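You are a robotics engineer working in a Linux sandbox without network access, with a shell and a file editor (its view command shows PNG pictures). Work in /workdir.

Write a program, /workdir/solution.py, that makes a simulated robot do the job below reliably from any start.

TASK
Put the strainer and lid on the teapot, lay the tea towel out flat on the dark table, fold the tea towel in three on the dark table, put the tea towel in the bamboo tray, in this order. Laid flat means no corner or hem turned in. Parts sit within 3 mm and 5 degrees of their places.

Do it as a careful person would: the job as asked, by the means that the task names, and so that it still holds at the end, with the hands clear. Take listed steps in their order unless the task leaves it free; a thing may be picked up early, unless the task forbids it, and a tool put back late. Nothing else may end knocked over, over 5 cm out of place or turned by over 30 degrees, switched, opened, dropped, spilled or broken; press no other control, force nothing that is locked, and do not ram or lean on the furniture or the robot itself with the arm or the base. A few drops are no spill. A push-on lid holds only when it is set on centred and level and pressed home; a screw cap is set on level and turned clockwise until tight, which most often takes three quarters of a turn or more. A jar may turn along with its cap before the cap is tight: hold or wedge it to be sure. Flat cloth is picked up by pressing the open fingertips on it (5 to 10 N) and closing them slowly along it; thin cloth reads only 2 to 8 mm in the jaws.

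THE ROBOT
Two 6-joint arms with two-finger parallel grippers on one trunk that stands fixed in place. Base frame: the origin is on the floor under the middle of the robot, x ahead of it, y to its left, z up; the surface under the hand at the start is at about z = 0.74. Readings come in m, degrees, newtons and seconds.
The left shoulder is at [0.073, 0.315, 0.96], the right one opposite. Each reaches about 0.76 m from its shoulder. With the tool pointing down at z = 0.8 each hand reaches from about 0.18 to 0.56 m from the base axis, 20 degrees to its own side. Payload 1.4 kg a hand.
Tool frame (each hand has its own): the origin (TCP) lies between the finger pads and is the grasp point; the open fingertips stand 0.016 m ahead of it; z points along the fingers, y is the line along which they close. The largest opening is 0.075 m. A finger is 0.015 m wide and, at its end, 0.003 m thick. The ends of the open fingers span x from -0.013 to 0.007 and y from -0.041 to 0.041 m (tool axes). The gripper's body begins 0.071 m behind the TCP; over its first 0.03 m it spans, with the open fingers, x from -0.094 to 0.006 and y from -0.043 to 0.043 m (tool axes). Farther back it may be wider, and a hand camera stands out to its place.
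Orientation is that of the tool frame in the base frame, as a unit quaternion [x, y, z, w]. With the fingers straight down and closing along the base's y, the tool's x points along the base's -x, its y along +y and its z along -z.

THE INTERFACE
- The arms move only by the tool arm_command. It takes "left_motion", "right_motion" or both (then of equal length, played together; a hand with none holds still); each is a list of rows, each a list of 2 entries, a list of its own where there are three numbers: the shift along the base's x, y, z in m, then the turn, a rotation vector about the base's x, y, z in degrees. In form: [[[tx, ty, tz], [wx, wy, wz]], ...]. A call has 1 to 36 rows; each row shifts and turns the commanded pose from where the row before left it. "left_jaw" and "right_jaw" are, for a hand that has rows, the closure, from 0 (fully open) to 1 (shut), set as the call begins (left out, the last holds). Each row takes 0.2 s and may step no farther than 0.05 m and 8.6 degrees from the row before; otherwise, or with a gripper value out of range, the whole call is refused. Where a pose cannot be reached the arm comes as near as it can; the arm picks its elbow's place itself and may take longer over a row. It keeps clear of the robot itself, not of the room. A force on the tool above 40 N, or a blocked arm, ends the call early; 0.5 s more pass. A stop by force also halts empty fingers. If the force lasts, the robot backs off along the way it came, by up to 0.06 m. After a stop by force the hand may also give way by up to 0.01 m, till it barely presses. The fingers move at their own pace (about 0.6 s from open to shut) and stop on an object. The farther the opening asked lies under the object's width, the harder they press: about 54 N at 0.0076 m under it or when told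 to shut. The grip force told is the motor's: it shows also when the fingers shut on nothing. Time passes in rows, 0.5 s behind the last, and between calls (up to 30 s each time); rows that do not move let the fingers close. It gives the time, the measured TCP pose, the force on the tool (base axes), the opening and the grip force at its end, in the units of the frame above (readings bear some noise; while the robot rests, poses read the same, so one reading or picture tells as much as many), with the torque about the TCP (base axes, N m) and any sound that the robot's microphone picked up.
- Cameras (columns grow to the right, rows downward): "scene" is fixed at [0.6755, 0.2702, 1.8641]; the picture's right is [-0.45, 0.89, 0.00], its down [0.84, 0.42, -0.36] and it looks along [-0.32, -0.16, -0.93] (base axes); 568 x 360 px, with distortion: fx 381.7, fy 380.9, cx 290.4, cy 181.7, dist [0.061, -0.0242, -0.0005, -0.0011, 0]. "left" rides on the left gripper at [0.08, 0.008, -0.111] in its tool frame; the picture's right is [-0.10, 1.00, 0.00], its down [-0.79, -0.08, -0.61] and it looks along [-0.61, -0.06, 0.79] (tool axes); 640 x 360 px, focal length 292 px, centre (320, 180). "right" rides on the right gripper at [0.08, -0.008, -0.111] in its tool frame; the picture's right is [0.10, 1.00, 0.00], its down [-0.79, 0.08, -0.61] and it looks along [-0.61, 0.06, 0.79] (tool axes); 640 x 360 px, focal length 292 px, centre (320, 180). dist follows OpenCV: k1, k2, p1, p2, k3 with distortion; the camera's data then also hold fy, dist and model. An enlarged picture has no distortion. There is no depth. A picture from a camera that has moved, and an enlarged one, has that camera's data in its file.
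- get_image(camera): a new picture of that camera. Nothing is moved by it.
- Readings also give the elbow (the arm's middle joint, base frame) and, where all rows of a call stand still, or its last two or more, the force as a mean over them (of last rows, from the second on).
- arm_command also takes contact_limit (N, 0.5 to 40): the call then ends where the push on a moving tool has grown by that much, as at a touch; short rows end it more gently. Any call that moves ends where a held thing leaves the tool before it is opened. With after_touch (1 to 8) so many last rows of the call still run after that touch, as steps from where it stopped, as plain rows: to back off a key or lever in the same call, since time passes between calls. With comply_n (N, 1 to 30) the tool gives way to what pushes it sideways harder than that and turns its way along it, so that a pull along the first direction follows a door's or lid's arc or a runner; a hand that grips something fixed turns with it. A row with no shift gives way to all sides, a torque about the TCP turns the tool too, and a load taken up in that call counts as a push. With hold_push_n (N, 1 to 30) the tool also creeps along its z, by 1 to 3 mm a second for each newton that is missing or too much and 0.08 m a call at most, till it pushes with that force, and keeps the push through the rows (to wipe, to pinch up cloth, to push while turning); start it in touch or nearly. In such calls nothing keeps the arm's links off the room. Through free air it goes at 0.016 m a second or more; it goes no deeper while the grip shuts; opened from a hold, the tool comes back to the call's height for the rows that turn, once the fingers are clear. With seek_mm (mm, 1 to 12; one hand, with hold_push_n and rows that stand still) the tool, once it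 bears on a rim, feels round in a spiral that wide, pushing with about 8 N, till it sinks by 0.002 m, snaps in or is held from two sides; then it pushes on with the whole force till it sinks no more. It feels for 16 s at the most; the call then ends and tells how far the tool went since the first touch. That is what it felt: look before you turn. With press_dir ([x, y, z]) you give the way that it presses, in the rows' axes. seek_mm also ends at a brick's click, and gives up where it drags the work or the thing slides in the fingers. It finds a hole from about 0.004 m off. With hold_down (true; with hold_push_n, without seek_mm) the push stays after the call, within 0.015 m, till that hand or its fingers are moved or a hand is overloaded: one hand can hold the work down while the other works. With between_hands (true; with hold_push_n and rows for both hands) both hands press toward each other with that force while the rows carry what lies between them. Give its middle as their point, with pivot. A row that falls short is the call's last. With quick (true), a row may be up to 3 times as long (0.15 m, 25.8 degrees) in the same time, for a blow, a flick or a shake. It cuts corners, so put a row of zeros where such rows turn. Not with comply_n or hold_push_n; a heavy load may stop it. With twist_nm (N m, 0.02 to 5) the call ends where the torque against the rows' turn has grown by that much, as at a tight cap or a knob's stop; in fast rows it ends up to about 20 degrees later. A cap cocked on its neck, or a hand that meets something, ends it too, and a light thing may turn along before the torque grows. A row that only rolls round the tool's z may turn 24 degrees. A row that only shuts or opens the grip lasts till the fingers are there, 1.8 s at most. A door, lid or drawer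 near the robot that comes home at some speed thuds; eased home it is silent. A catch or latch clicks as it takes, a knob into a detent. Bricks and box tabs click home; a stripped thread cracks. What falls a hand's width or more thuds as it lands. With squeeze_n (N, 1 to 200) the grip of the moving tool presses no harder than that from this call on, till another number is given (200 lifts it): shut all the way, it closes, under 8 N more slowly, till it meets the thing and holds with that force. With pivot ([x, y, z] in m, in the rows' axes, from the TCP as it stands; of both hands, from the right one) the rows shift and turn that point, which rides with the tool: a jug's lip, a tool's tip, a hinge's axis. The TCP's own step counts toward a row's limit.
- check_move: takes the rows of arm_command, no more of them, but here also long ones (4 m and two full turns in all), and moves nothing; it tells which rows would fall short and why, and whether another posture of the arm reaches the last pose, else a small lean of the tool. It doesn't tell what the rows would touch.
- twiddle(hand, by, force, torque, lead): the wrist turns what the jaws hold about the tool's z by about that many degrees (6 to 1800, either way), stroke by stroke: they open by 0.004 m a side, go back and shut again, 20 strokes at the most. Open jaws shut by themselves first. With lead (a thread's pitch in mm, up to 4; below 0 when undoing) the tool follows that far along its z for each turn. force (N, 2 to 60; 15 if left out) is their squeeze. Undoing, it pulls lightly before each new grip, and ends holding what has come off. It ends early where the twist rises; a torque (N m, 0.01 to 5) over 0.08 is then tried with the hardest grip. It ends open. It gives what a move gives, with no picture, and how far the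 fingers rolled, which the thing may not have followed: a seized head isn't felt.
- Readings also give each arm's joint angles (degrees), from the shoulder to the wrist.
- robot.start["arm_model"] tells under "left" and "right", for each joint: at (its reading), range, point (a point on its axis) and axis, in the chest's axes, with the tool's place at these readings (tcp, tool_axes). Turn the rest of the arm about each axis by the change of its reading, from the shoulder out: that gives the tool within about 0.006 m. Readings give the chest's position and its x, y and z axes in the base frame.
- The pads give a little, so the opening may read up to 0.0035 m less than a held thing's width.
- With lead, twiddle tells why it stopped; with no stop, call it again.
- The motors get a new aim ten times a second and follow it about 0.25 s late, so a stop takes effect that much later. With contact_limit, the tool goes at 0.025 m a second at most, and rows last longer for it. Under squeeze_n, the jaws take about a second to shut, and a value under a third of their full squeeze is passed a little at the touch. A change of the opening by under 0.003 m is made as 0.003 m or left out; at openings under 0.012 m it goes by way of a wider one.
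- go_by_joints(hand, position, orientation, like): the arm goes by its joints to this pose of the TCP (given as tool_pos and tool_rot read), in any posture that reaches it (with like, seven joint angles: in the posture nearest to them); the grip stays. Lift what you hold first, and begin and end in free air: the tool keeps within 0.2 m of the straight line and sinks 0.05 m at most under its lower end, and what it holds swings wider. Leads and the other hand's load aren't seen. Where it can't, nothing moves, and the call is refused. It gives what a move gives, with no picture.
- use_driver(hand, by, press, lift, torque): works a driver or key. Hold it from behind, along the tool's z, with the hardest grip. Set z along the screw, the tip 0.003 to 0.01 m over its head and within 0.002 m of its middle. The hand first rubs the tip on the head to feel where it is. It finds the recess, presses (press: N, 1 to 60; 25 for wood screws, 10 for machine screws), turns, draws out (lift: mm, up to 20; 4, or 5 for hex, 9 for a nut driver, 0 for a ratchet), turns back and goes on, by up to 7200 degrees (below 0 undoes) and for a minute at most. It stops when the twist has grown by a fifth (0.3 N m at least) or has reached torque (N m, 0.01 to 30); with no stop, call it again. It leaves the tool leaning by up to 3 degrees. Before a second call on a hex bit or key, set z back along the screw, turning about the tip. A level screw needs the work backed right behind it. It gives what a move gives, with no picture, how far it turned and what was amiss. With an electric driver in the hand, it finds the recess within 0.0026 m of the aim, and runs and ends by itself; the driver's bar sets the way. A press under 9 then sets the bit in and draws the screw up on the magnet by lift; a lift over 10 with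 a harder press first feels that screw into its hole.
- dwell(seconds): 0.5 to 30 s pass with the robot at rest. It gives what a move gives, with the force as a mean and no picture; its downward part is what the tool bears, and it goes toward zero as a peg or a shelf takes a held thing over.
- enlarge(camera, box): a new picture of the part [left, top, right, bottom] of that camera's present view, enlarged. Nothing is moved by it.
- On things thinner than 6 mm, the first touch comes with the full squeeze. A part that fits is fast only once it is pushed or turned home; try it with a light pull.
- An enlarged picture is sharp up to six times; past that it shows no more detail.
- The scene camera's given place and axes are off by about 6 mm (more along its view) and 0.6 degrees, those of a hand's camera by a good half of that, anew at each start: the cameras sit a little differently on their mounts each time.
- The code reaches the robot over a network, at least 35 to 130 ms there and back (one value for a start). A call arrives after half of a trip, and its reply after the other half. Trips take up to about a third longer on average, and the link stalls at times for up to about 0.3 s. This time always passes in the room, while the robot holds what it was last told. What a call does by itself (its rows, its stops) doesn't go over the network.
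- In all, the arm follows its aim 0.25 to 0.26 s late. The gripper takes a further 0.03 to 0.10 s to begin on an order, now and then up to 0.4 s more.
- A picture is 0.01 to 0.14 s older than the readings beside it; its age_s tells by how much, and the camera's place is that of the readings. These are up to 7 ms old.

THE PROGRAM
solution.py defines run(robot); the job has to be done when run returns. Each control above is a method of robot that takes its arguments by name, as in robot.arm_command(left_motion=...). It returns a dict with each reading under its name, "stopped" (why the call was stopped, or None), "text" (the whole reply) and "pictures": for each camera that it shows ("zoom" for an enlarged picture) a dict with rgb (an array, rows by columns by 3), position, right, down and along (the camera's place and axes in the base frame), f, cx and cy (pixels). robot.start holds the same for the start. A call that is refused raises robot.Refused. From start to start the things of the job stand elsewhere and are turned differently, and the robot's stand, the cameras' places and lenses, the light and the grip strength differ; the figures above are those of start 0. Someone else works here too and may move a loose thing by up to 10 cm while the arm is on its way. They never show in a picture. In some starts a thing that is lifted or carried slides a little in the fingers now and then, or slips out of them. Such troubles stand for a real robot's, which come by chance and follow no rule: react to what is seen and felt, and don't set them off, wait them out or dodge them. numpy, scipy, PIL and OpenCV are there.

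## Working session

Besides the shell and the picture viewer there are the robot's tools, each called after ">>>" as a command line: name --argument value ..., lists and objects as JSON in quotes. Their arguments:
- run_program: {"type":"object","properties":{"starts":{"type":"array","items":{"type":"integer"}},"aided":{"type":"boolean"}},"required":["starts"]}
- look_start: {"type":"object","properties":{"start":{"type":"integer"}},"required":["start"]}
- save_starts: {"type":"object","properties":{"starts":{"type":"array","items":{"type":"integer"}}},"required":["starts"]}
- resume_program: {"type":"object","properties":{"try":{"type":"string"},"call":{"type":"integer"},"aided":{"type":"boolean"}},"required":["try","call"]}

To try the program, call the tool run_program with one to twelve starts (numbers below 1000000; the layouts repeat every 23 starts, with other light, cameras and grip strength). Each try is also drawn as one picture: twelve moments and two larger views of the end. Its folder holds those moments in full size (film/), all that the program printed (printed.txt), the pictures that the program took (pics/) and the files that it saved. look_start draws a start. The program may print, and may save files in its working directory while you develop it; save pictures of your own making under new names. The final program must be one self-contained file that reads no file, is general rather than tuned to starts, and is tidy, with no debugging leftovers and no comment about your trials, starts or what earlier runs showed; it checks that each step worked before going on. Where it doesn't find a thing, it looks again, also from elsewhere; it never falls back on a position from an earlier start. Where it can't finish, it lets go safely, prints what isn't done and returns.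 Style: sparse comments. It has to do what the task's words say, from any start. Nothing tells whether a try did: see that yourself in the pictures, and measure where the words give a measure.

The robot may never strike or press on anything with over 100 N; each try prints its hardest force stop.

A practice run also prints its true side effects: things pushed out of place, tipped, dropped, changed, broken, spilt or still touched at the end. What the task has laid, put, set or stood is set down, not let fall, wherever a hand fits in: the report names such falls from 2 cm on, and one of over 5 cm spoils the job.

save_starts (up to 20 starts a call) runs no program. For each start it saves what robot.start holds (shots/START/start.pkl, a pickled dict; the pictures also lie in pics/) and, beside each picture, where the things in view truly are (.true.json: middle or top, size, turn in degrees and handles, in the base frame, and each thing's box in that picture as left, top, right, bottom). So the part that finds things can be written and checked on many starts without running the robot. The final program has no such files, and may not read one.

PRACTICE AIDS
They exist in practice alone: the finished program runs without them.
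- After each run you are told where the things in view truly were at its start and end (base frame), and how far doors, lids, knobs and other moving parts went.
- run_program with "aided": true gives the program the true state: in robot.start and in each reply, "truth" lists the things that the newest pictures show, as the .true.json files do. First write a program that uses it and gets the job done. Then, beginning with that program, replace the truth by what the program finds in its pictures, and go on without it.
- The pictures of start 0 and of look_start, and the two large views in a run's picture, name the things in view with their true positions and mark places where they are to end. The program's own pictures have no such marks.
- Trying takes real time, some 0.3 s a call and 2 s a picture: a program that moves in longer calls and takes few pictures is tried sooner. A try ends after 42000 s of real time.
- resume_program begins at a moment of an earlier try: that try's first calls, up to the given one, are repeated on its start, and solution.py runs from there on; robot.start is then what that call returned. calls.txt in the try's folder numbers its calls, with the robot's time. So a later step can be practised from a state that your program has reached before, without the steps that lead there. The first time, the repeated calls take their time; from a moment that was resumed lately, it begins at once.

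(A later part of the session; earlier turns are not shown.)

```bash
cd /workdir; cat src/d_room.py; cat exp/_dev.py
```

```text
class Room:
    """What stands on the table, as the scene camera shows it."""

    RIM = TABLE + 0.022
    POT_TOP = TABLE + 0.076

    def __init__(self):
        self.near = self.far = self.ends = None
        self.tray = self.pot = None
        self.pot_axis = np.array([1.0, 0.0])
        self.loose, self.parts, self.suspects, self.pot_top = {"strainer", "lid"}, {}, {}, self.POT_TOP
        self.cloth = np.zeros((0, 2))

    def survey(self, view):
        """Finds the table, the tray and the tea things; returns their names."""
        grid = Grid([0.0, -1.0], [1.1, 1.0], 0.002)
        colours = Colours(view.rgb)

        def flat(image, z):
            return view.sample(image.astype(np.float32), grid.points(z))

        def parts(mask, z, least):
            return blobs(flat(mask, z) > 0.5, least / grid.cell ** 2)

        core = (flat(colours.wood, TABLE) > 0.99) & (abs(grid.points()[..., :2] - [0.53, 0]) < [0.2, 0.45]).all(-1)
        warm, leafy = (np.median(flat(image, TABLE)[core]) for image in (colours.warm, colours.leafy))
        wooden = morph(morph(colours.wood & (colours.leafy < leafy + 0.035) | colours.bamboo, cv2.MORPH_OPEN, 2), cv2.MORPH_CLOSE, 3)
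        for top in parts(wooden, TABLE, 0.15)[:self.near is None]:
            near, far, ys = (grid.low[k] + grid.cell * np.nonzero(top.sum(1 - k) > share * top.sum(1 - k).max())[0]
                             for k, share in ((0, 0.55), (0, 0.25), (1, 0.4)))
            self.near, self.far, self.ends = near[0], np.clip(far[-1], near[0] + 0.575, near[0] + 0.6), ys[[0, -1]]
        if self.near is None:
            return []
        seen = {}
        for tray in parts(morph(colours.bamboo, cv2.MORPH_CLOSE, 2), self.RIM - 0.006, 0.07)[:1]:
            middle, size, angle = cv2.minAreaRect(grid.place(np.argwhere(tray)).astype(np.float32))
            axis = heading(angle if size[0] > size[1] else angle + 90)
            seen["tray"], self.tray = middle, (np.array(middle), axis * np.sign(axis[0]), np.array([max(size), min(size)]) / 2)
        green = morph(colours.leafy > leafy + 0.11, cv2.MORPH_CLOSE, 1) & (colours.warm < warm - 0.12) & (colours.light > 3.2)
        self.suspects = {"strainer": [], "lid": []}
        for name, z, radii in (("pot", 0.045, (0.042, 0.065)), ("lid", 0.015, (0.016, 0.036))):
            widest = radii[0]
            for blob in parts(green, TABLE + z, 0.001):
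                blob = ndimage.binary_fill_holes(morph(blob, cv2.MORPH_CLOSE, 4))
                depth = cv2.distanceTransform(blob.astype(np.uint8), cv2.DIST_L2, 5) * grid.cell
                if name == "lid" and self.pot is not None:
                    depth = depth * (norm(grid.points()[..., :2] - self.pot) > 0.07)
                middle = grid.place(np.argwhere(depth >= 0.85 * depth.max()).mean(0))
                if widest < depth.max() < radii[1] and self.on_table(middle) > -0.01:
                    seen[name], widest = middle, depth.max()
                    if name == "pot":
                        spread = grid.place(np.argwhere(blob)) - middle
                        self.pot, self.pot_axis = middle, np.linalg.eigh(spread.T @ spread)[1][:, 1]
                    else:
                        self.suspects[name].insert(0, middle)
        grey = flat((colours.warm < warm - 0.15) & ~morph(green, cv2.MORPH_OPEN, 1), TABLE + 0.06)
        cloth = flat(morph(colours.blue, cv2.MORPH_OPEN, 1), TABLE + 0.06)
        self.cloth = grid.place(np.argwhere(flat(morph(colours.blue, cv2.MORPH_OPEN, 1), TABLE + 0.01) > 0.5))
        light = flat(np.log(view.rgb.mean(2) + 1), TABLE + 0.06)
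        r = norm(np.indices((61, 61)).T - 30) * grid.cell

        def mean(image, low, high):
            ring = np.float32((r > low) & (r < high))
            return cv2.filter2D(image, -1, ring / ring.sum())

        flange = np.clip(mean(light, 0.023, 0.028) - mean(light, 0.014, 0.02), 0, 0.3) / 0.3
        score = mean(grey, 0.01, 0.028) * (0.85 + 0.3 * flange) - 0.3 * mean(grey, 0.033, 0.044) - mean(grey, 0.044, 0.06)
        score = (score - 3 * mean(cloth, 0, 0.028)) * (self.on_table(grid.points()) > -0.01)
        while score.max() > 0.25 and len(self.suspects["strainer"]) < 4:
            place = grid.place(np.unravel_index(score.argmax(), score.shape))
            score[norm(grid.points()[..., :2] - place) < 0.05] = 0
            self.suspects["strainer"].append(place)
            seen.setdefault("strainer", place)
        self.parts = {name: at(seen[name], TABLE + top) for name, top in (("strainer", 0.06), ("lid", 0.035))
                      if name in seen and name in self.loose}
        return list(seen)

    def lift(self, name):
        self.loose.discard(name)
        self.parts.pop(name, None)

    def on_table(self, p):
        """Level distance inward from the table's nearest edge."""
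        return np.min([p[..., 0] - self.near, self.far - p[..., 0], p[..., 1] - self.ends[0], self.ends[1] - p[..., 1]], 0)

    def off_tray(self, p):
        """Level distance from the tray's rim, below zero inside it."""
        middle, axis, half = self.tray
        d = abs((p[..., :2] - middle) @ np.array([axis, left_of(axis)]).T) - half
        return norm(np.maximum(d, 0)) + np.minimum(d.max(-1), 0)

    def solids(self):
        """Upright cylinders (middle, radius, top) round the tea things."""
        pot = [(self.pot, 0.053, self.POT_TOP + 0.005), (self.pot, 0.032, self.pot_top)]
        pot += [(self.pot + s * self.pot_axis * 0.072, 0.025, self.POT_TOP) for s in (1, -1)]
        return pot + [(p[:2], 0.033, p[2]) for p in self.parts.values()]

    def off_things(self, p):
        return np.min([norm(p[..., :2] - middle) - radius for middle, radius, _ in self.solids()], 0)

    def free(self, p):
        """Level distance from anything on the table, and from its edge."""
        return min(self.on_table(p), self.off_things(p), self.off_tray(p), norm(self.cloth - p[:2]).min(initial=1) - 0.015)

    def clearance(self, p):
        """Distance of points from the table, the wall behind it, the robot's stand and the things."""
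        x, y, z = np.moveaxis(p, -1, 0)
        columns = [(norm(p[..., :2] - middle) - radius, top) for middle, radius, top in self.solids()]
        columns += [(abs(self.off_tray(p) + 0.003) - 0.003, self.RIM), (np.maximum(x - 0.13, abs(y) - 0.4), 0.92)]
        gaps = [np.hypot(np.maximum(d, 0), np.maximum(z - top, 0)) + np.minimum(np.maximum(d, z - top), 0)
                for d, top in columns]
        return np.min(gaps + [z - TABLE, self.far - x], 0)


class Planner:
    """Chooses how a hand is turned along a path of its fingertips."""

    BODY = np.array([[x, y, -0.082, 0.012] for x in (-0.085, -0.044, -0.003) for y in (-0.04, 0.04)]
                    + [[-0.02, y, -0.035, 0.012] for y in (-0.025, 0.025)]
                    + [[0.085, 0, -0.115, 0.025], [0.035, 0, -0.13, 0.015]]
                    + [[-0.044, 0, z, 0.04] for z in (-0.125, -0.175)])
    TRANSIT = 0.93

    def __init__(self, rig, room):
        self.rig, self.room = rig, room
        self.angles = np.array([(yaw, lean) for yaw in range(-180, 180, 5) for lean in (-36, -24, -12, 0, 10, 20, 30, 38)])
        self.level = np.array([tool(yaw, lean) for yaw, lean in self.angles])
        tilts = [turn(tilt * at(heading(side - 90), 0)) for tilt in range(10, 130, 10)
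                 for side in (0, 12, -12, 25, -25, 50, -50, 90, -90, 135, -135, 180) if tilt < 100 or abs(side) < 30]
        spins = [turn([0, 0, s * spin]) for spin in (0, 15, 30, 45, 65, 90, 120, 150) for s in (1, -1)][1:]
        self.changes = np.array([tilt @ spin for tilt in [np.eye(3)] + tilts for spin in spins])

    def strain(self, hand, tip, rots, other=None):
        """Joint angles, and a cost that is over one where limits, things or the other hand are in the way."""
        arm = self.rig.arms[hand]
        pos = tip - TIP * rots[..., 2]
        error = self.rig.drift[hand].predict(tip, tool(bearing(tip[:2] - arm.base), 20))[0]
        q, margin = arm.margin(pos - error[3:] / 1000, turn(-error[:3]) @ rots)
        body = pos[..., None, :] + self.BODY[:, :3] @ np.swapaxes(rots, -1, -2)
        gap = (self.room.clearance(body) - self.BODY[:, 3]).min(-1)
        cost = over(-margin, -9, 7) + over(-gap, -0.018, 0.012) + over(-gap, -0.009, 0.002)
        if other is not None:
            side = (body - (tip + other) / 2) @ unit((tip - other) * [1, 1, 0]) - self.BODY[:, 3]
            apart = self.off_arm(OTHER[hand], other, body) - self.BODY[:, 3]
            cost = cost + over(-side.min(-1), -0.02, 0.012) + over(-side[..., -1], -0.08, 0.012) + over(-apart.min(-1), -0.11, 0.015)
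        return q, cost

    def off_arm(self, hand, tip, p):
        """Level distance of points from an arm that reaches to a tip."""
        base = self.rig.arms[hand].base
        line, p = tip[..., :2] - base, p[..., :2] - base
        return norm(p - np.clip(dot(p, line) / dot(line, line), 0, 1)[..., None] * line)

    def grips(self, spots):
        """Turns for pinches at (place, closing direction, closure), clear of things and of each other; and their cost."""
        rots, total = {}, 0
        for hand, (spot, closing, _) in spots.items():
            other = at(spots[OTHER[hand]][0], TABLE) if len(spots) == 2 else None
            askew = abs(wrap(2 * (self.angles[:, 0] + 90 - bearing(closing)))) / 2
            (q, low), (_, high) = (self.strain(hand, at(spot, z), self.level, other) for z in (TABLE, TABLE + 0.06))
            fingers = at(spot, 0) + self.level @ [0, 1, 0] * np.linspace(-0.022, 0.022, 5)[:, None, None]
            rim = over(-abs(self.room.off_tray(fingers) + 0.003).min(0), -0.021, 0.003)
            things = over(-self.room.off_things(fingers).min(0), -0.02, 0.004)
            roll = (q[:, 5] / 200) ** 2 + over(abs(q[:, 5]), 90, 12)
            cost = (askew / 30) ** 2 + (self.angles[:, 1] / 45) ** 2 + roll + 2 * (low + high) + rim + things
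            rots[hand], total = self.level[cost.argmin()], total + cost.min()
        return rots, total

    def choices(self, hand, tip, wish, other, exact=False):
        """Turns of a hand at a tip, with their joint angles and a cost that grows away from the wished turn."""
        outward = turn([0, 0, bearing(tip[:2] - self.rig.arms[hand].base)])
        rots = wish[None] if exact else outward @ self.changes @ outward.T @ wish
        q, cost = self.strain(hand, tip, rots, other)
        return rots, q, 4 * cost + 0.5 * (3 - np.einsum("nij,ij->n", rots, wish))

    def route(self, hand, tips, wishes, others, exact):
        """Poses through the tips that work the wrist little and keep near the wished turns."""
        best, joints, back = np.zeros(1), self.rig.arms[hand].solve(*self.rig.reading(hand))[0][None], []
        for k, (tip, wish, other) in enumerate(zip(tips, wishes, others)):
            rots, q, cost = self.choices(hand, tip, wish, other, exact and k == len(tips) - 1)
            keep = np.argsort(cost)[:500]
            total = best[:, None] + (((joints[:, None] - q[keep]) / 45) ** 2).sum(-1) + cost[keep]
            best, joints = total.min(0), q[keep]
            back.append((rots[keep], total.argmin(0)))
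        path, k = [], best.argmin()
        for tip, (rots, previous) in zip(tips[::-1], back[::-1]):
            path.append((tip - TIP * rots[k][:, 2], rots[k]))
            k = previous[k]
        return path[::-1]

    def paths(self, tips, ends, exact=False):
        """Poses that take the fingertips through their points while the hands turn toward the given ends."""
        tips = {h: np.r_[[self.rig.tip(h)], points] for h, points in tips.items()}
        legs = np.max([norm(np.diff(points, axis=0)) for points in tips.values()], 0)
        knots = np.concatenate([k + np.arange(1, n + 1) / n for k, n in enumerate(np.ceil(legs / 0.09 + 1e-6))])
        share = np.interp(knots, range(len(legs) + 1), np.r_[0, np.cumsum(legs + 1e-6)])
        tips = {h: np.stack([np.interp(knots, range(len(points)), c) for c in points.T], 1) for h, points in tips.items()}
        paths = {}
        for h, points in tips.items():
            start = self.rig.rot(h)
            change = turn_of(ends[h] @ start.T)
            wishes = [turn(change * s) @ start for s in share / share[-1]]
            paths[h] = self.route(h, points, wishes, tips.get(OTHER[h], [None] * len(points)), exact)
        return paths

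    def follow(self, tips, ends, exact=False, **options):
        return self.rig.move(self.paths(tips, ends, exact), **options)

    def travel(self, goals, **options):
        """Brings hands over the things on the table to poses given as (fingertips, turn); False if one doesn't get there."""
        tips = {}
        for h, (tip, _) in goals.items():
            here = self.rig.tip(h)
            far = norm(tip[:2] - here[:2]) > 0.03
            tips[h] = [at(p, max(p[2], self.TRANSIT)) if far else p for p in (here, tip)] + [tip]
        self.follow(tips, {h: rot for h, (_, rot) in goals.items()}, exact=True, **options)
        self.rig.settle(goals)
        return all(norm(self.rig.tip(h) - tip) < 0.035 for h, (tip, _) in goals.items())

    def park(self, hands=HANDS, way=0):
        """Takes hands out of the scene camera's way, to one of several places."""
        goals = {h: self.rig.polar(h, *Rig.ASIDE[way % 3], 0.97) for h in hands}
        goals = {h: goal for h, goal in goals.items() if norm(goal[0] - self.rig.tip(h)) > 0.04}
        if goals:
            self.travel(goals)

Rig.force=lambda s,h:np.array(s.state.get(h+'_mean force') or s.state[h+'_wrist_force'])
import time as _time, json as _json, pickle as _pk, builtins as _b
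np.set_printoptions(precision=4, suppress=True, linewidth=200)
_T0=_time.time(); _LOG=[]; _RIG=[]
def print(*a,**k):
    with open('log.txt','a') as f: _b.print(*a,**k,file=f)
def truth(rig,name,reply=None):
    for t in (reply or rig.state).get('truth',[]):
        if t['name']==name: return t
def keep(rig,tag,view,**extra):
    _LOG.append(dict(tag=tag,view=dict(view.__dict__),t=rig.state['t'],call=rig.calls,**extra)); return view
def dump(robot): _pk.dump(dict(log=_LOG,start={k:v for k,v in robot.start.items() if k!='pictures'}),open('log.pkl','wb'))
def rep(rig,tag,hands=HANDS):
    s=rig.state
    print(f"[{tag}] t={s['t']} {(s['stopped'] or '')[:70]}", *[f"| {h[0]}: {rig.tip(h).round(3)} F={rig.force(h).round(0)} w={rig.width(h)*1000:.1f}" for h in hands])
def tow(t):
    if t: print('    truth',np.round(t['own_corners'],3).tolist(),'open',t['lies_open'],'top',t['top_z'])
_call=Rig.call
def _counted(self,name,**a):
    self.calls=getattr(self,'calls',0)+1
    if not _RIG: _RIG.append(self)
    t0=self.state['t']; r=_call(self,name,**a); self.last=r
    if name=='arm_command':
        with open('moves.txt','a') as f:
            hs=[h for h in HANDS if h+'_motion' in a]
            _b.print(self.calls,f"t={r['t']:.0f} n={len(a[hs[0]+'_motion'])}",*[f"| {h[0]} tip={self.tip(h).round(3)} lag={((self.aim[h][0]+np.sum([x[0] for x in a[h+'_motion']],0)-self.reading(h)[0])*1000).round(0)} z={self.rot(h)[:,2].round(1)} F={self.force(h).round(0)} w={self.width(h)*1000:.1f}/{r[h+'_gripper_force']:.0f}" for h in hs],'STOP '+r['stopped'] if r['stopped'] else '',*['!!'+l for l in r['text'].split('\n') if 'out of reach' in l or 'leant' in l or 'thud' in l],file=f)
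    return r
Rig.call=_counted
def _snap(T,tag):
    rig=T.rig; p=np.mean([rig.tip(h) for h in T.grips],0)
    pts=np.array([[p[0]+a,p[1]+b,z] for a in(-.15,.15) for b in(-.22,.22) for z in(TABLE,p[2])])
    keep(rig,'~'+tag,rig.close_up('scene',pts)); rep(rig,tag,list(T.grips))
    if tag in('low','pinched'): hand_pics(T,tag)
Towel.snap=_snap
_look=Towel.look
def _klook(T):
    cu=T.rig.close_up; rig=T.rig
    def f(*a):
        v=cu(*a)
        if a[0]!='scene': return v
        keep(rig,'held' if T.grips else 'look',v,truth=truth(rig,'tea towel',rig.last),room={k:v for k,v in T.room.__dict__.items() if k!='cloth'}); return v
    rig.close_up=f
    try: s=_look(T)
    finally: del rig.close_up
    if s:
        fl=s.flat(); print(f"LOOK {sum(e['tag']=='look' for e in _LOG)-1}{'h' if T.grips else ''} t={rig.state['t']:.0f} real={_time.time()-_T0:.0f} call={rig.calls} area={s.area:.3f} box={np.round(s.box()[2:],3)} flat={fl}",'ready' if s.area>.11 and T.lies_ready(s) else ''); tow([e for e in _LOG if 'room' in e][-1]['truth'])
    return s
Towel.look=_klook
def _trace(cls,name,after=None,show=lambda r:r):
    f=getattr(cls,name)
    def g(self,*a,**k):
        n=len(_LOG)
        try: r=f(self,*a,**k)
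        except Mishap:
            print('  ',name,'MISHAP t',self.rig.state['t']); raise
        print('  ',name,'->',show(r),'t',self.rig.state['t'])
        if cls is Towel and name not in('choose','stretch','pinch','spread'):
            for e in [e for e in _LOG[:n] if e['tag']=='look'][-1:]: e['did']=e.get('did','')+name+' '
        if after: after(self,r)
        return r
    setattr(cls,name,g)
def _note(T,pick): _last()['pick']={h:tuple(c) for h,c in pick.items()}
_trace(Towel,'choose',_note,lambda r:{h[0]:(c.tip.round(2),round(float(c.trust),2),c.flat) for h,c in r.items()})
_trace(Towel,'stretch',show=lambda r:round(r,3))
for _n in ('lay_flat','lay','trail_out','fold','stow','put_down'): _trace(Towel,_n)
_jaws=Rig.jaws
def _kjaws(rig,c,**k):
    z0={h:(rig.tip(h)[2],rig.force(h)[2],np.degrees(np.arccos(-rig.rot(h)[2,2])),rig.width(h)) for h in c}
    r=_jaws(rig,c,**k)
    for h in c:
        if c[h]==1: print('    SHUT',h[0],'z=%.3f F=%.0f lean=%.0f open=%.0f'%(*z0[h][:3],z0[h][3]*1000),'w=%.1f'%(rig.width(h)*1000),getattr(rig,'kind',{}).get(h,''))
    return r
Rig.jaws=_kjaws
_rng=np.random.default_rng(int(_time.time()*1e3)%100000)
def _last(): return ([e for e in _LOG if e['tag']=='look'] or [{}])[-1]
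def _variant(T,name,options):
    k=int(_rng.integers(len(options))); _last().setdefault('variant',{})[name]=k; print('    VARIANT',name,k); return options[k]
Towel.variant=_variant
_press=Towel.press
def _kpress(T,spots,*a):
    T.rig.kind={}
    for h,s in spots.items():
        c=T.corners[h]; kind=(round(float(norm(s[0]-c.tip))*1000),round(float(np.degrees(np.arccos(min(1,abs(s[1]@c.inward)))))),s[2],bool(c.flat))
        T.rig.kind[h]=kind; _last().setdefault('kinds',{}).setdefault(h,[]).append(kind)
    return _press(T,spots,*a)
Towel.press=_kpress
def hand_pics(T,tag):
    for h in T.grips: keep(T.rig,'hand'+tag,T.rig.look(h,[160,90,480,270]),hand=h)
_find=Round.find
def _kfind(self,view,middle,*a,least=0.38,**k):
    r=_find(self,view,middle,*a,least=-1,**k); n=[x for x in ('POT','BELLY','FLANGE','STRAINER','LID','FALLEN_STRAINER','FALLEN_LID') if globals()[x] is self][0]
    print('      find',n,((r.middle-middle)*1000).round(1),np.degrees(r.axis[:2]).round(1),round(r.share,2),'' if r.share>least else 'NONE')
    if _RIG and r.share<least+.05 and sum(e['tag']==n for e in _LOG)<12: keep(_RIG[0],n,view,middle=middle,args=(a,k))
    return r if r.share>least else None
Round.find=_kfind
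def tr(rig,tag):
    if 'truth' in rig.robot.start:
        r=rig.call('get_image',camera='scene')
        print('   TEA',tag,'t',rig.state['t'],*[(t['name'][-4:],t['centre'],t['tilt']) for t in r.get('truth',[]) if t['name'] in('teapot','tea strainer','teapot lid')])
for _n in ('take','align','insert','move_aside','locate','set_upright','put_down','still_closed','check'): _trace(Teapot,_n)
_trace(Teapot,'swing',show=lambda r:(r[1][:,2].round(2),r[2].round(2),r[3][:,2].round(2)))
_trace(Teapot,'set_down',lambda K,r:tr(K.rig,'down'))
_poses=Round.poses
def _kposes(self,view,guesses,*a):
    r=_poses(self,view,guesses,*a); print('      poses',[(round(f.share,2),f.middle.round(3),f.axis.round(2)) for f in r[:2]])
    if _RIG and sum(e['tag']=='poses' for e in _LOG)<14: keep(_RIG[0],'poses',view,fits=[tuple(f) for f in r],lid=self is FALLEN_LID,truth=_RIG[0].last.get('truth'))
    return r
Round.poses=_kposes
_trace(Teapot,'put_on',lambda K,r:tr(K.rig,'put'))
_trace(Teapot,'survey',lambda K,r:(print('    ',K.room.parts,K.room.pot),tr(K.rig,'survey')))
_run=run
def guarded(f):
    def run(robot):
        import traceback
        try: f(robot)
        except BaseException: print(traceback.format_exc())
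        finally: dump(robot)
    return run
def limit(seconds):
    f=Towel.finish; Towel.finish=lambda T,s:f(T,seconds-T.rig.state['t'])
def go_on(seconds):
    """dev only: bounded teapot time, then the towel anyway"""
    loc=Teapot.locate; cl=Teapot.close
    def l(K,*a):
        if K.rig.state['t']>seconds and len(K.placed)<2: raise Failure('teapot time')
        return loc(K,*a)
    def c(K):
        try: cl(K)
        except Failure as e:
            print('TEAPOT FAILED',e); K.put_down(); K.rig.jaws({'left':0},squeeze_n=200); K.still_closed=lambda:True
    Teapot.locate=l; Teapot.close=c
```

```bash
cd /workdir; cat src/f_teapot.py
```

```text
# The heights: of a part's first edge over the table and over its seat's, of that over the pot's, and of the fingertips over the part's.
Part = collections.namedtuple("Part", "name shape top seat standing seated base grip depth width fallen rests")


class Teapot:
    """Puts the strainer and the lid on the teapot with the left hand."""

    PARTS = (Part("strainer", STRAINER, FLANGE, POT, 0.06, 0.01, 0, -0.008, 0.05, 0.057, FALLEN_STRAINER, (84.5, 180)),
             Part("lid", LID, LID, FLANGE, 0.0115, 0.004, 0.01, 0.0105, 0.0075, 0.017, FALLEN_LID, (134,)))
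    HAND = "left"
    SQUARE = np.array([[1, 1, 0], [1, -1, 0], [-1, 1, 0], [-1, -1, 0]])

    def __init__(self, rig, room, planner):
        self.rig, self.room, self.planner = rig, room, planner
        self.held, self.inside, self.placed = None, None, set()

    def survey(self, attempt=0):
        self.planner.park(way=attempt)
        self.room.survey(self.rig.look("scene"))

    def look(self, middle, pot=None, size=0.042):
        points = [middle + size * self.SQUARE] + ([] if pot is None else [pot - 0.03 * UP + 0.048 * self.SQUARE])
        return self.rig.close_up(self.HAND, np.concatenate(points))

    def home(self, part):
        return at(self.room.pot, self.room.POT_TOP + part.base + part.seated)

    def locate(self, part, attempt):
        """Looks for a part on the table and on the pot, however it lies."""
        room, fits = self.room, []
        room.loose.add(part.name)
        self.survey(attempt)
        spots = room.suspects[part.name]
        for spot in spots + [room.pot] * all(norm(p - room.pot) > 0.04 for p in spots):
            seen = at(spot, TABLE + part.standing)
            view = self.rig.close_up("scene", seen + 0.07 * self.SQUARE)
            if norm(spot - room.pot) < 0.04:
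                axes = [tilted(tilt, yaw) for tilt in range(12, 61, 12) for yaw in range(0, 360, 20)]
                level = [(self.home(part), UP)] + [(self.home(part) + at(0.02 * heading(a), part.depth), UP) for a in range(0, 360, 60)]
                askew = [(self.home(part) + (part.depth - 0.005) * axis, axis) for axis in axes]
                found = sorted((fit for guesses in (level, askew) for fit in part.fallen.poses(view, guesses, 0.02, 0.003)),
                               key=lambda fit: -fit.share - 0.05 * (fit.axis[2] > 0.99))
            else:
                axes = [tilted(tilt, yaw) for tilt in part.rests for yaw in range(0, 360 if tilt < 180 else 1, 12)]
                guesses = [(UP, part.standing)] + [(axis, part.fallen.lowest(axis)) for axis in axes]
                guesses = [(view.point(view.pixel(seen), TABLE + z - part.depth / 2 * axis[2]) + part.depth / 2 * axis, axis)
                           for axis, z in guesses]
                found = part.fallen.poses(view, guesses, 0.02)
            green = Colours(view.rgb).green
            fits += [fit for fit in found if room.on_table(fit.middle - part.depth / 2 * fit.axis) > 0
                     and (green[part.fallen.cover(view, fit)].mean() > 0.4) == (part.name == "lid")][:1]
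            if fits and fits[-1].share > 0.38:
                break
        if not any(fit.share > 0.25 for fit in fits):
            raise Mishap
        return max(fits, key=lambda fit: fit.share)

    def grip_pose(self, part, middle, rot):
        """The tool's place with the fingertips' lowest corner at the part's grip height."""
        return middle + (part.grip + 0.007 * abs(rot[2, 0])) * UP + 0.004 * rot[:, 2] * [1, 1, 0] - TIP * rot[:, 2]

    def costs(self, tip, rise, rots):
        (q, low), (_, high) = (self.planner.strain(self.HAND, tip + z * UP, rots) for z in (0, rise))
        return low + high + (q[..., 5] / 200) ** 2

    def turns(self, part, here, there, leans=(0, 10, 20, 30, 38)):
        """The hand's turns for taking a part and for setting it down, at one lean; and their cost."""
        rots = np.array([[tool(yaw, lean) for yaw in range(-180, 180, 5)] for lean in leans])
        first, last = self.costs(here + part.grip * UP, 0.05, rots), self.costs(there + part.grip * UP, part.depth + 0.02, rots)
        total = first.min(1) + last.min(1) + (np.array(leans) / 60) ** 2
        k = total.argmin()
        return rots[k, first[k].argmin()], rots[k, last[k].argmin()], total[k]

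    def nudge(self, pos, rot):
        """Moves the command by what the hand lacks of a pose."""
        here, turned = self.rig.pose(self.HAND)
        n = int(max(norm(pos - here) / 0.02, norm(turn_of(rot @ turned.T)) / 5)) + 1
        return self.rig.send({self.HAND: [((pos - here) / n, turn_of(rot @ turned.T) / n)] * n})

    def holds(self, width):
        return abs(self.rig.width(self.HAND) - width) < 0.005 and self.HAND not in self.rig.slipped

    def let_go(self):
        self.held = None
        self.rig.jaws({self.HAND: max(0, 1 - (self.rig.width(self.HAND) + 0.025) / 0.075)}, rows=2)
        self.rig.settle([self.HAND])
        self.rig.shift({self.HAND: 0.04 * UP})

    def hover(self, pos, rot):
        if not self.planner.travel({self.HAND: (pos + TIP * rot[:, 2] + 0.045 * UP, rot)}, jaws={self.HAND: 0}):
            raise Mishap
        self.rig.sight(self.HAND)

    def grip(self, part, fit, width):
        self.rig.jaws({self.HAND: 1}, rows=3, squeeze_n=30)
        if not self.holds(width):
            self.let_go()
            raise Mishap
        self.rig.settle([self.HAND])
        self.room.lift(part.name)
        self.held = part
        self.note(fit)

    def note(self, fit):
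        """Keeps the place and the axis of the held part in the tool's frame."""
        pos, rot = self.rig.pose(self.HAND)
        self.inside = fit._replace(middle=(fit.middle - pos) @ rot, axis=fit.axis @ rot)

    def take(self, part, fit, rot):
        """Grips a nearly upright part that was seen near a pose."""
        shape = part.top if 0 < fit.middle[2] - Room.POT_TOP < part.depth else part.shape
        self.hover(self.grip_pose(part, fit.middle, rot), rot)
        for reach in (0.016, 0.006, 0.004, 0.004):
            fit = shape.find(self.look(fit.middle), fit.middle, fit.axis, reach, 2 if shape is part.shape else 6, least=0.5)
            if not fit:
                self.rig.shift({self.HAND: 0.04 * UP})
                raise Mishap
            if norm(self.grip_pose(part, fit.middle, rot) - self.rig.pos(self.HAND)) < 0.0018:
                break
            self.nudge(self.grip_pose(part, fit.middle, rot), rot)
        self.grip(part, fit, part.width)

    def align(self, part, shapes, seat, height, slack):
        """Brings the held part level to a height over a seat, by sight; returns both middles, or None."""
        rig, hand = self.rig, self.HAND
        for k in range(10):
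            if not self.holds(part.width):
                raise Mishap
            pos, rot = rig.pose(hand)
            _, middle, axis = self.inside
            view = self.look(pos + rot @ middle, seat)
            pos, rot = rig.pose(hand)
            tries = (shapes[0].find(view, pos + rot @ middle, rot @ turn([0, tilt, 0]) @ axis, play=4, least=least)
                     for least in (0.6, 0.45) for tilt in (0, 7, -7, 15, -15))
            held = next(filter(None, tries), None)
            found = held and shapes[1].find(view, seat, reach=0.006 if k else 0.014, hidden=shapes[0].cover(view, held))
            if not found or rig.reading(hand)[0][2] - rig.aim[hand][0][2] > 0.02:
                return None
            self.note(held)
            seat, level = found.middle, np.degrees(np.cross(held.axis, UP))
            miss = seat + height * UP - held.middle
            if norm(miss[:2]) < slack + 0.00012 * k and abs(miss[2]) < 0.003 and norm(level) < 1.5:
                return held.middle, seat
            if self.nudge(seat + height * UP + turn(level) @ (pos - held.middle), turn(level) @ rot) and norm(level) > 8:
                raise Mishap
        return None

    def lower(self, pos, rot):
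        """Lowers the hand to a pose, feeling round in a small circle if it stops short; False if it doesn't get there."""
        ring = np.array([at(r * heading(45 * k), 0) for k, r in enumerate([0] + [0.005] * 9 + [0])])
        for attempt in range(3):
            stopped = self.nudge(pos, rot) if attempt < 2 else self.rig.send({self.HAND: [(by, 0 * UP) for by in np.diff(ring, axis=0)]})
            if stopped or (short := self.rig.pos(self.HAND)[2] - pos[2]) > 0.014:
                return False
            if short < 0.005:
                return True
        return False

    def insert(self, part, middle, seat):
        """Lowers an aligned part into its seat and centres it on the pot; returns the middle of the pot's mouth, or None."""
        pos, rot = self.rig.pose(self.HAND)
        home = pos + seat + part.seated * UP - middle
        stops = [part.depth - 0.012, 0.01] if part.seat is POT else [0.002]
        if not all(self.lower(home + height * UP, rot) for height in stops):
            return None
        centred = self.align(part, (part.top, BELLY), seat - part.base * UP, part.base + part.seated + 0.0015, 0.0007)
        return centred and centred[1:]

    def set_down(self, spot, rot):
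        """Carries the held part to a place on the table and lets go."""
        rig, hand = self.rig, self.HAND
        tip = spot + rot @ (TIP * UP - self.inside.middle)
        rig.shift({hand: 0.05 * UP})
        self.planner.travel({hand: (tip + 0.025 * UP, rot)})
        rig.move({hand: [(tip - TIP * rot[:, 2] - 0.004 * UP, rot)]}, step=0.008)
        self.let_go()

    def free_spots(self, part, middle):
        """Free places near a part, each with the cost of bringing it home from there."""
        self.room.lift(part.name)
        spots = [at(middle[:2] + r * heading(a), TABLE + part.standing) for r in (0.06, 0.11, 0.17) for a in range(0, 360, 45)]
        return [(self.turns(part, p, self.home(part))[2] + norm(p - middle), p) for p in spots if self.room.free(p) > 0.045]

    def put_down(self):
        """Sets a part that is still held down on a free place."""
        part, self.held = self.held, None
        if part and self.rig.width(self.HAND) > 0.005 and self.HAND not in self.rig.slipped:
            tip = self.rig.tip(self.HAND)
            spot = min(self.free_spots(part, tip), key=lambda spot: spot[0], default=(0, at(tip, TABLE + part.standing)))[1]
            rot = self.turns(part, spot, self.home(part))[0]
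            self.set_down(spot, turn(np.degrees(np.cross(rot @ self.inside.axis, UP))) @ rot)

    def move_aside(self, part, fit, cost):
        """Moves a part to a free place from which it is easier to bring home, if there is one."""
        plans = [(self.turns(part, fit.middle, p, (-30, -20, -10, 0, 20)), onward, p) for onward, p in self.free_spots(part, fit.middle)]
        plans = [(turns[2] + onward, turns, p) for turns, onward, p in plans if turns[2] + onward < cost - 1]
        if not plans:
            return None
        _, (first, last, _), spot = min(plans, key=lambda plan: plan[0])
        self.take(part, fit, first)
        self.set_down(spot, last)
        return fit._replace(middle=spot)

    def swing(self, part, fit, spots):
        """For a fallen part: the tool's place and turn for a grip on its rim, a place for it, and the turn that rights it."""
        leans, yaws = np.arange(-45, 56, 5), np.arange(-180, 180, 10)
        lasts = np.array([[tool(yaw, lean) for yaw in yaws] for lean in leans])
        tilt = min(np.degrees(np.arccos(fit.axis[2])), 84)
        rim = fit.middle - part.seated / 2 * fit.axis
        rim[2] = max(rim[2], TABLE + 0.016)
        height = part.standing - 0.01 if fit.axis[2] > -0.3 else 0.024
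        ends = np.array([onward + self.costs(at(p, TABLE + height), 0.03, lasts) for onward, p in spots])
        # Where no good swing is to be had, the part is only moved to lie across the arm, at an easy distance.
        outs = np.array([p[:2] for _, p in spots]) - self.rig.arms[self.HAND].base
        awkward = 4 * (unit(outs) @ heading(yaws).T) ** 2 + over(abs(outs[:, :1] - 0.33), 0.03, 0.06)
        plans, upright = [], (leans / 60) ** 2
        for sign in (1, -1):
            firsts = np.array([tool(bearing(sign * fit.axis), lean) for lean in leans])
            swung = sign * (leans - leans[:, None])[:, None, :, None]
            total = ((self.costs(rim - 0.005 * UP, 0.05, firsts) + upright)[:, None, None, None] + ends + upright[:, None]
                     + np.minimum(((tilt - swung) / 10) ** 2, 6 + (swung / 5) ** 2 + awkward[:, None]))
            i, k, j, yaw = np.unravel_index(total.argmin(), total.shape)
            plans.append((total.min(), rim + firsts[i] @ [0.003, 0, 0.007 - TIP], firsts[i], spots[k][1], lasts[j, yaw]))
        cost, *plan = min(plans, key=lambda plan: plan[0])
        if cost > 60:
            raise Mishap
        return plan

    def set_upright(self, part, fit):
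        """Takes a fallen part by its rim, swings it toward upright and sets it down."""
        spots = sorted(self.free_spots(part, fit.middle), key=lambda spot: spot[0])[:12]
        if not spots:
            raise Mishap
        for reach in (0.016, 0.005):
            self.hover(*self.swing(part, fit, spots)[:2])
            view = self.look(fit.middle - part.depth / 2 * fit.axis, size=0.05)
            tilts = np.array(list(itertools.product((-9, 0, 9), repeat=2))) @ Round.frame(fit.axis)
            fit = part.fallen.poses(view, [(fit.middle, turn(tilt) @ fit.axis) for tilt in tilts], reach, 0.005)[0]
            if fit.share < 0.3:
                raise Mishap
        pos, first, spot, last = self.swing(part, fit, spots)
        self.rig.move({self.HAND: [(pos + 0.045 * UP, first), (pos, first)]}, step=0.015)
        self.nudge(pos, first)
        self.grip(part, fit, 0.057)
        axis = last @ self.inside.axis
        self.set_down(at(spot, TABLE + max(part.fallen.lowest(axis), part.standing * axis[2])), last)

    def check(self, part, mouth):
        """How a part lies on the pot, and how far from its place; no pose if it isn't there."""
        home = mouth + (part.base + part.seated) * UP
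        view = self.look(home, mouth)
        top = part.top.find(view, home, play=4)
        pot = top and BELLY.find(view, mouth, hidden=part.top.cover(view, top))
        if not pot:
            return top, np.inf
        self.room.pot = pot.middle[:2]
        miss = top.middle - pot.middle - (home - mouth)
        return top, max(norm(miss[:2]), abs(miss[2]), 0.04 * norm(top.axis[:2]))

    def put_on(self, part, fit):
        """Takes a part to the teapot; returns how it lies then, if that is known, and how far from its place."""
        rig, hand, room = self.rig, self.HAND, self.room
        first, last, cost = self.turns(part, fit.middle, self.home(part))
        if cost > 2 and fit.middle[2] < room.POT_TOP and (aside := self.move_aside(part, fit, cost)):
            return aside, np.inf
        self.take(part, fit, first)
        height = part.seated + part.depth + 0.01
        for attempt in range(3):
            seat = at(room.pot, room.POT_TOP + part.base)
            tip = seat + height * UP + last @ (TIP * UP - self.inside.middle)
            way = [at(rig.tip(hand), tip[2] + 0.012), tip + 0.012 * UP, tip + 0.002 * UP]
            self.planner.follow({hand: way}, {hand: last}, exact=True, step=0.035)
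            if not self.holds(part.width):
                raise Mishap
            rig.settle([hand])
            rig.sight(hand)
            aligned = self.align(part, (part.shape, part.seat), seat, height, 0.001)
            mouth = aligned and self.insert(part, *aligned)
            if mouth:
                self.let_go()
                return self.check(part, *mouth)
            rig.move({hand: [(at(rig.pos(hand), tip[2] + 0.02), last)]}, step=0.02)
            if not aligned:
                self.survey(attempt)
                last = turn([0, 0, bearing(room.pot - rig.arms[hand].base) - bearing(seat[:2] - rig.arms[hand].base)]) @ last
        raise Mishap

    def place(self, part):
        """Works until a part sits in its place."""
        room, seated, looks = self.room, 0, itertools.count()
        fit = Fit(1, at(room.parts[part.name], TABLE + part.standing), UP) if part.name in room.parts else None
        for attempt in range(12):
            try:
                fit = fit or self.locate(part, next(looks) // 2)
                if fit.axis[2] < 0.97:
                    fit = self.set_upright(part, fit)
                    continue
                fit, miss = self.put_on(part, fit)
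            except Mishap:
                self.put_down()
                fit, miss = None, np.inf
            if miss < 0.0018 + 0.0004 * min(seated, 2):
                room.pot_top = self.home(part)[2] + 0.024 * (part.shape is LID)
                self.placed.add(part.name)
                return
            seated += miss < np.inf
        raise Failure(f"the {part.name} could not be seated")

    def close(self):
        """Puts on whichever parts are not on yet, and lifts the limit on the grip."""
        self.planner.park([OTHER[self.HAND]])
        for part in self.PARTS:
            if part.name not in self.placed:
                self.place(part)
        self.rig.jaws({self.HAND: 0}, squeeze_n=200)

    def still_closed(self):
        lid = self.PARTS[-1]
        for attempt in range(3):
            with contextlib.suppress(Mishap):
                fit = self.locate(lid, attempt)
                if norm(fit.middle[:2] - self.room.pot) < 0.015 and fit.axis[2] > 0.97:
                    return True
        self.placed.discard(lid.name)
        return False
```

```bash
cd /workdir; sed -n 270,308p src/f_towel.py; cat t125.py; cat t135.py; cat t138.py; cat exp/e31.py; cat t34.py; nproc; free -g
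```

```text
        """The same for cloth that leads one way from all hands, with the fingers leaning that way."""
        return {h: turn(at(-lean * left_of(way), 0)) @ rot for h, rot in self.turned(dict.fromkeys(self.grips, way)).items()}

    def sweep(self, spots, trail, way, ends, **options):
        """Carries the cloth through points given by distance along the trail and height."""
        self.carry({h: [at(p + trail * a, TABLE + z) for a, z in way] for h, p in spots.items()}, ends, **options)

    def lay(self, spots, trail, length, drag, ends, floor=0.0):
        """Lowers hanging cloth while drawing it along, and lets go."""
        floor = max(floor, 0.016 * any(self.room.off_tray(p) < 0.025 for p in spots.values()))
        self.sweep(spots, trail, [(length + drag, length + 0.03 + floor)], ends)
        self.rig.call("dwell", seconds=0.8)
        way = np.array([(length + drag - 0.08, length - 0.03), (drag + 0.07, 0.07), (0.03, 0.04), (0, 0.008)])
        self.sweep(spots, trail, way + [0, floor], ends, step=0.04)
        self.release()

    def hang(self, middle, trail, apart, ends):
        """Lifts the towel clear of the table between the hands, and returns its span."""
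        across = left_of(trail) * np.sign(trail[0])
        self.carry({h: [at(self.rig.tip(h), TABLE + 0.1)] + [at(middle + SIDE[h] * apart / 2 * across, TABLE + z) for z in (0.36, 0.44)]
                    for h in HANDS}, ends, ease=3)
        return self.stretch()

    def lay_flat(self, span, ends):
        """Lays the towel, hanging near the robot by a short hem, out as far as it goes."""
        spots, trail = self.flat_plot(span)
        self.sweep(spots, trail, [(self.RUN, 0.425)], ends, ease=3)
        way = np.array([(0.91, 0.385), (0.63, 0.29), (0.31, 0.185), (0.11, 0.095), (0, self.headroom(spots, trail)[1])]) * [self.RUN, 1]
        self.sweep(spots, trail, way, ends, step=0.04, ease=3)
        self.release()

    def lay_end(self, span):
        """Lays the hem that hangs free where both hands can take it from behind, and the rest in pleats."""
        spots, trail = self.interim_plot(span, 0.21, 0.31, 0.025, range(-40, 41, 8), [((0.21, 0.145), (0.21, -0.145))])
        ends = self.turned({h: trail - SIDE[h] * left_of(trail) for h in HANDS})
        self.sweep(spots, trail, [(0.31, 0.43)], ends, ease=5)
        way = [(0.24, 0.37), (0.09, 0.3), (0, 0.26), (0.01, 0.19), (0.11, 0.11), (0.06, 0.06), (0, 0.02)]
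        self.sweep(spots, trail, way, ends, step=0.04, ease=2)
        self.release()
# final runs: looks from pics/ ; montage of last flat, folded, stowed
from dev import *
import glob,os
def looks(run):
    first=pic(run+'/pics/000_scene.png'); gain=balance(first,False); fs=sorted(glob.glob(run+'/pics/*.png'),key=lambda f:int(os.path.basename(f).split('_')[0]))
    out=[]
    for a,b in zip(fs,fs[1:]):
        if a.endswith('scene.png') and b.endswith('zoom.png') and int(os.path.basename(b).split('_')[0])>9:
            v=pic(b)
            if norm(v.pos-first.pos)>.01: continue
            v.rgb=np.clip(v.rgb*gain+.5,0,255).astype(np.uint8); out.append((int(os.path.basename(b).split('_')[0]),v))
    return out
def shape(v):
    h,w=v.rgb.shape[:2]; P=v.point([[0,0],[w,0],[0,h],[w,h]],TABLE)[:,:2]
    return Shape(v,Grid(np.maximum(P.min(0),[.1,-.8]),np.minimum(P.max(0),[.95,.8]),.001))
def ortho(v,s,half,k):
    m=s.box()[0]; im=bgr(v.sample(v.rgb,Grid(m-half,m+half,.001).points(TABLE+.004))); return cv2.resize(im,None,fx=k,fy=k,interpolation=cv2.INTER_AREA)
if __name__=='__main__':
    rows=[]
    for run in sorted(glob.glob(f'runs/{sys.argv[1]}_start*')):
        if len(sys.argv)>2 and run.split('start')[1] not in sys.argv[2:]: continue
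        Ls=looks(run); S=[]
        for n,v in Ls[::-1]:
            s=shape(v)
            if s.area<.025: continue
            S.append((n,v,s))
            if s.area>.11 and s.flat(): break
        S=S[::-1]; strips=[x for x in S if .03<x[2].area<.05]
        ims=[]
        for (n,v,s),half in zip((S[0],strips[0],S[-1]),([.24,.19],[.24,.19],[.24,.14])):
            _,ax,l,w=s.box(); t=f'{l:.3f}x{w:.3f} sq{s.area/l/w:.2f} th{s.threads(ax).real:.2f}'; print(run[-3:],n,t,end=' | ')
            im=ortho(v,s,np.array(half),.6); cv2.putText(im,f'{run[-3:]} {l:.3f}x{w:.3f}',(2,13),0,0.45,(0,255,255),1); ims.append(im)
        print(len(Ls),'looks'); rows.append(np.hstack(ims))
    N=3; cv2.imwrite('tmp/m.png',np.vstack([np.hstack((rows[i:i+N]+[0*rows[0]]*N)[:N]) for i in range(0,len(rows),N)]))
from dev import *
L=load(sys.argv[1]); ims=[]
for e in L['log']:
    if e['tag'].startswith('hand'): im=cv2.resize(bgr(e['v'].rgb),(400,225))
    elif e['tag']=='look':
        c=np.array(e['truth']['own_corners'])[:,:2]; v=e['v']
        im=np.zeros((225,400,3),np.uint8); q=[bgr(v.sample(v.rgb,Grid(p-.035,p+.04,.00065).points(TABLE+.003)))[:112,:112] for p in c]
        im[:224,:224]=np.vstack([np.hstack(q[:2]),np.hstack(q[2:])])
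    else: continue
    cv2.putText(im,e['tag'],(2,14),0,.5,(0,255,255),1); ims.append(im)
N=5; cv2.imwrite('tmp/m.png',np.vstack([np.hstack((ims[i:i+N]+[0*ims[0]]*N)[:N]) for i in range(0,len(ims),N)]))
from t125 import *
for run in sorted(glob.glob('runs/08[78]_start*')):
    for n,v in looks(run)[::-1]:
        s=shape(v)
        if s.area>.108 and .39<s.box()[2]<.45 and s.box()[3]<.33:
            F=s.frame(); print(run[-3:],[p.round(2).tolist() for p,i in F],'R',[round(min(norm(p-[.073,y]) for y in (.315,-.315)),2) for p,i in F[:2]]); break
limit(2400); go_on(260)
for _n in ('lay_end','lay_peaks','scoop','nudge'): _trace(Towel,_n)
_lp=Towel.lay_peaks
def _klp(T,span,top): print('    TOP',top); return _lp(T,span,top)
Towel.lay_peaks=_klp
_wid=widened
def widened(v,o,s):
    w=_wid(v,o,s); keep(_RIG[0],'peek',o); e=_last(); e['cut']=e['view']; e['view']=dict(w.__dict__); print('    PEEK'); return w
_stow=Towel.stow
def _kstow(T,shape):
    rig=T.rig; j,c=rig.jaws,rig.call
    def jaws(cl,**k):
        r=j(cl,**k)
        if cl.get('right')==1: T.grips={'right':None}; T.snap('pinched')
        return r
    def call(name,**a):
        r=c(name,**a)
        if name=='dwell': T.snap('hung')
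        return r
    rig.jaws,rig.call=jaws,call
    try: return _stow(T,shape)
    finally: del rig.jaws,rig.call
Towel.stow=_kstow
run=guarded(_run)
# dry run of the whole program with faked fits and logged towel views
from t12 import *
import os
src=open('solution.py').read().replace("with open('log.txt','a') as f: _b.print(*a,**k,file=f)","_b.print(*a,**k)").replace("'log.pkl'","'tmp/log.pkl'").replace("'moves.txt'","'tmp/moves.txt'")
g={}; exec(compile(src,'solution.py','exec'),g)
st=pickle.load(open(f'shots/{sys.argv[1]}/start.pkl','rb')); start.update(st); start['stopped']=None; start['text']=''; start.pop('truth',0)
class F2(Fake):
    class Refused(Exception): pass
    def arm_command(s,**a):
        import io,contextlib
        o=io.StringIO()
        with contextlib.redirect_stdout(o): r=Fake.arm_command(s,**a)
        for l in o.getvalue().splitlines():
            if float(l.split()[-1])<2: print('   !!',l)
        for h in HANDS:
            if h+'_jaw' in a: r[h+'_gripper_width']=max(.075*(1-a[h+'_jaw']),.008); r[h+'_gripper_force']=50
        r['t']=r['t']+.2*len(a.get('left_motion') or a['right_motion'])+.6
        return r
f=F2(); f.arms={h:Arm(start['arm_model'][h],np.array(start['chest position'])) for h in HANDS}
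g['Rig'].learn=lambda *a,**k:None
def ff(s,v,m,a=UP,*b,**k):
    if s in(g['POT'],g['FLANGE'],g['BELLY'],g['LID'],g['STRAINER']): return g['Fit'](1,m,a)
g['Round'].find=ff
g['Round'].poses=lambda s,v,gs,*a:[g['Fit'](1,*gs[np.random.randint(len(gs))*int(os.environ.get('FALL',0))])]
g['Round'].cover=lambda s,v,f:np.ones(v.rgb.shape[:2],bool)
if os.environ.get('FALL'): g['Room'].parts=property(lambda s:{},lambda s,v:None)
g['Teapot'].holds=lambda s,p:True; g['Rig'].width=lambda s,h:.008 if np.random.rand()<.8 or sys._getframe(1).f_code.co_name!='pinch' else 0
if len(sys.argv)>2: g['Teapot'].place=lambda s,p:s.room.lift(p.name)
pic_=g['Rig'].picture
def pc(rig,c,b=None):
    l=dict(rig.latest); v=pic_(rig,c,b); rig.latest=l; return v
g['Rig'].picture=pc
seq=[('010_start9',i) for i in (0,2,4,6,8,11)]+[('011_start9',i) for i in (17,24)]+[('015_start9',1),('015_start9',9),('015_start9',15),('016_start9',6),('016_start9',13)]
if len(sys.argv)>2:
    seq=[('011_start9',24),('015_start9',1),('016_start9',6),('016_start9',13),('016_start9',13)]
    g['Shape'].flat=lambda s:s.area>.12; g['Towel'].lies_ready=lambda T,s:True; g['Towel'].folded=lambda T,s,*a:s.area<.045; g['Towel'].stowed=lambda T,s:len(seq)<2
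def look(T):
    r,i=seq.pop(0); v=load(r)['log'][i]['v']; t=time.time(); s=g['Shape'](v,Grid([.15,-.65],[.85,.35],.001)); fl=s.flat()
    print('LOOK',r,i,round(s.area,3),np.round(s.box()[2:],3),fl,T.folded(s),T.stowed(s),'cpu',round(time.process_time())); g['_LOG'].append(dict(tag='look')); return s
g['Towel'].look=look
g['run'](f)
2
               total        used        free      shared  buff/cache   available
Mem:               3           0           3           0           0           3
Swap:              0           0           0
```

```bash
cd /workdir; ls runs | tail -40; grep -n "enlarge" runs/088_start450/calls.txt | sed -n 1,60p | cut -c1-90; ls runs/088_start450/pics | head -80 | tr '\n' ' '
```

```text
074_start435
075_start435
076_start435
077_start435
078_start435
079_start435
080_start435
081_start435
082_start435
083_start435
084_start435
085_start435
086_start435
087_start437
087_start438
087_start439
087_start440
087_start441
087_start442
087_start443
087_start444
087_start445
087_start446
087_start447
087_start448
088_start449
088_start450
088_start451
088_start452
088_start453
088_start454
088_start455
088_start456
088_start457
088_start458
088_start459
088_start460
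089_start451
091_start454
092_start454
3:3 3.5 s enlarge
4:4 3.8 s enlarge
5:5 4.1 s enlarge
6:6 4.3 s enlarge
7:7 4.5 s enlarge
8:8 4.8 s enlarge
21:21 25.6 s enlarge
25:25 29.7 s enlarge
28:28 34.0 s enlarge
30:30 35.8 s enlarge
34:34 42.3 s enlarge
36:36 44.0 s enlarge
39:39 46.8 s enlarge
41:41 48.2 s enlarge
44:44 51.0 s enlarge
47:47 54.9 s enlarge
49:49 56.4 s enlarge
51:51 57.5 s enlarge
55:55 64.5 s enlarge
57:57 66.0 s enlarge
59:59 67.5 s enlarge
61:61 68.9 s enlarge
63:63 70.3 s enlarge
65:65 71.7 s enlarge
67:67 73.2 s enlarge
69:69 74.6 s enlarge
71:71 76.0 s enlarge
73:73 77.3 s enlarge
76:76 80.0 s enlarge
80:80 85.2 s enlarge
94:94 115.1 s enlarge
117:117 157.0 s enlarge
134:134 195.3 s enlarge
152:152 236.2 s enlarge
169:169 272.7 s enlarge
186:186 308.6 s enlarge
205:205 341.4 s enlarge
225:225 376.6 s enlarge
247:247 405.2 s enlarge
261:261 431.5 s enlarge
278:278 464.8 s enlarge
295:295 497.4 s enlarge
309:309 526.4 s enlarge
326:326 562.4 s enlarge
329:329 564.7 s enlarge
346:346 596.6 s enlarge
349:349 599.0 s enlarge
366:366 631.1 s enlarge
369:369 633.5 s enlarge
386:386 667.4 s enlarge
389:389 669.7 s enlarge
410:410 706.9 s enlarge
413:413 709.5 s enlarge
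430:430 741.8 s enlarge
433:433 744.2 s enlarge
451:451 781.2 s enlarge
465:465 808.4 s enlarge
479:479 839.4 s enlarge
482:482 842.0 s enlarge
505:505 877.8 s enlarge
000_left.json 000_left.png 000_right.json 000_right.png 000_scene.json 000_scene.png 002_scene.json 002_scene.png 003_zoom.json 003_zoom.png 004_zoom.json 004_zoom.png 005_zoom.json 005_zoom.png 006_zoom.json 006_zoom.png 007_zoom.json 007_zoom.png 008_zoom.json 008_zoom.png 010_left.json 010_left.png 011_right.json 011_right.png 014_left.json 014_left.png 015_right.json 015_right.png 017_left.json 017_left.png 018_right.json 018_right.png 022_left.json 022_left.png 023_zoom.json 023_zoom.png 027_scene.json 027_scene.png 028_zoom.json 028_zoom.png 030_left.json 030_left.png 031_zoom.json 031_zoom.png 034_zoom.json 034_zoom.png 038_left.json 038_left.png 039_zoom.json 039_zoom.png 041_zoom.json 041_zoom.png 045_zoom.json 045_zoom.png 047_zoom.json 047_zoom.png 050_zoom.json 050_zoom.png 053_left.json 053_left.png 054_zoom.json 054_zoom.png 056_zoom.json 056_zoom.png 058_zoom.json 058_zoom.png 062_left.json 062_left.png 063_zoom.json 063_zoom.png 065_zoom.json 065_zoom.png 068_zoom.json 068_zoom.png 070_zoom.json 070_zoom.png 072_zoom.json 072_zoom.png 074_zoom.json 074_zoom.png 
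```

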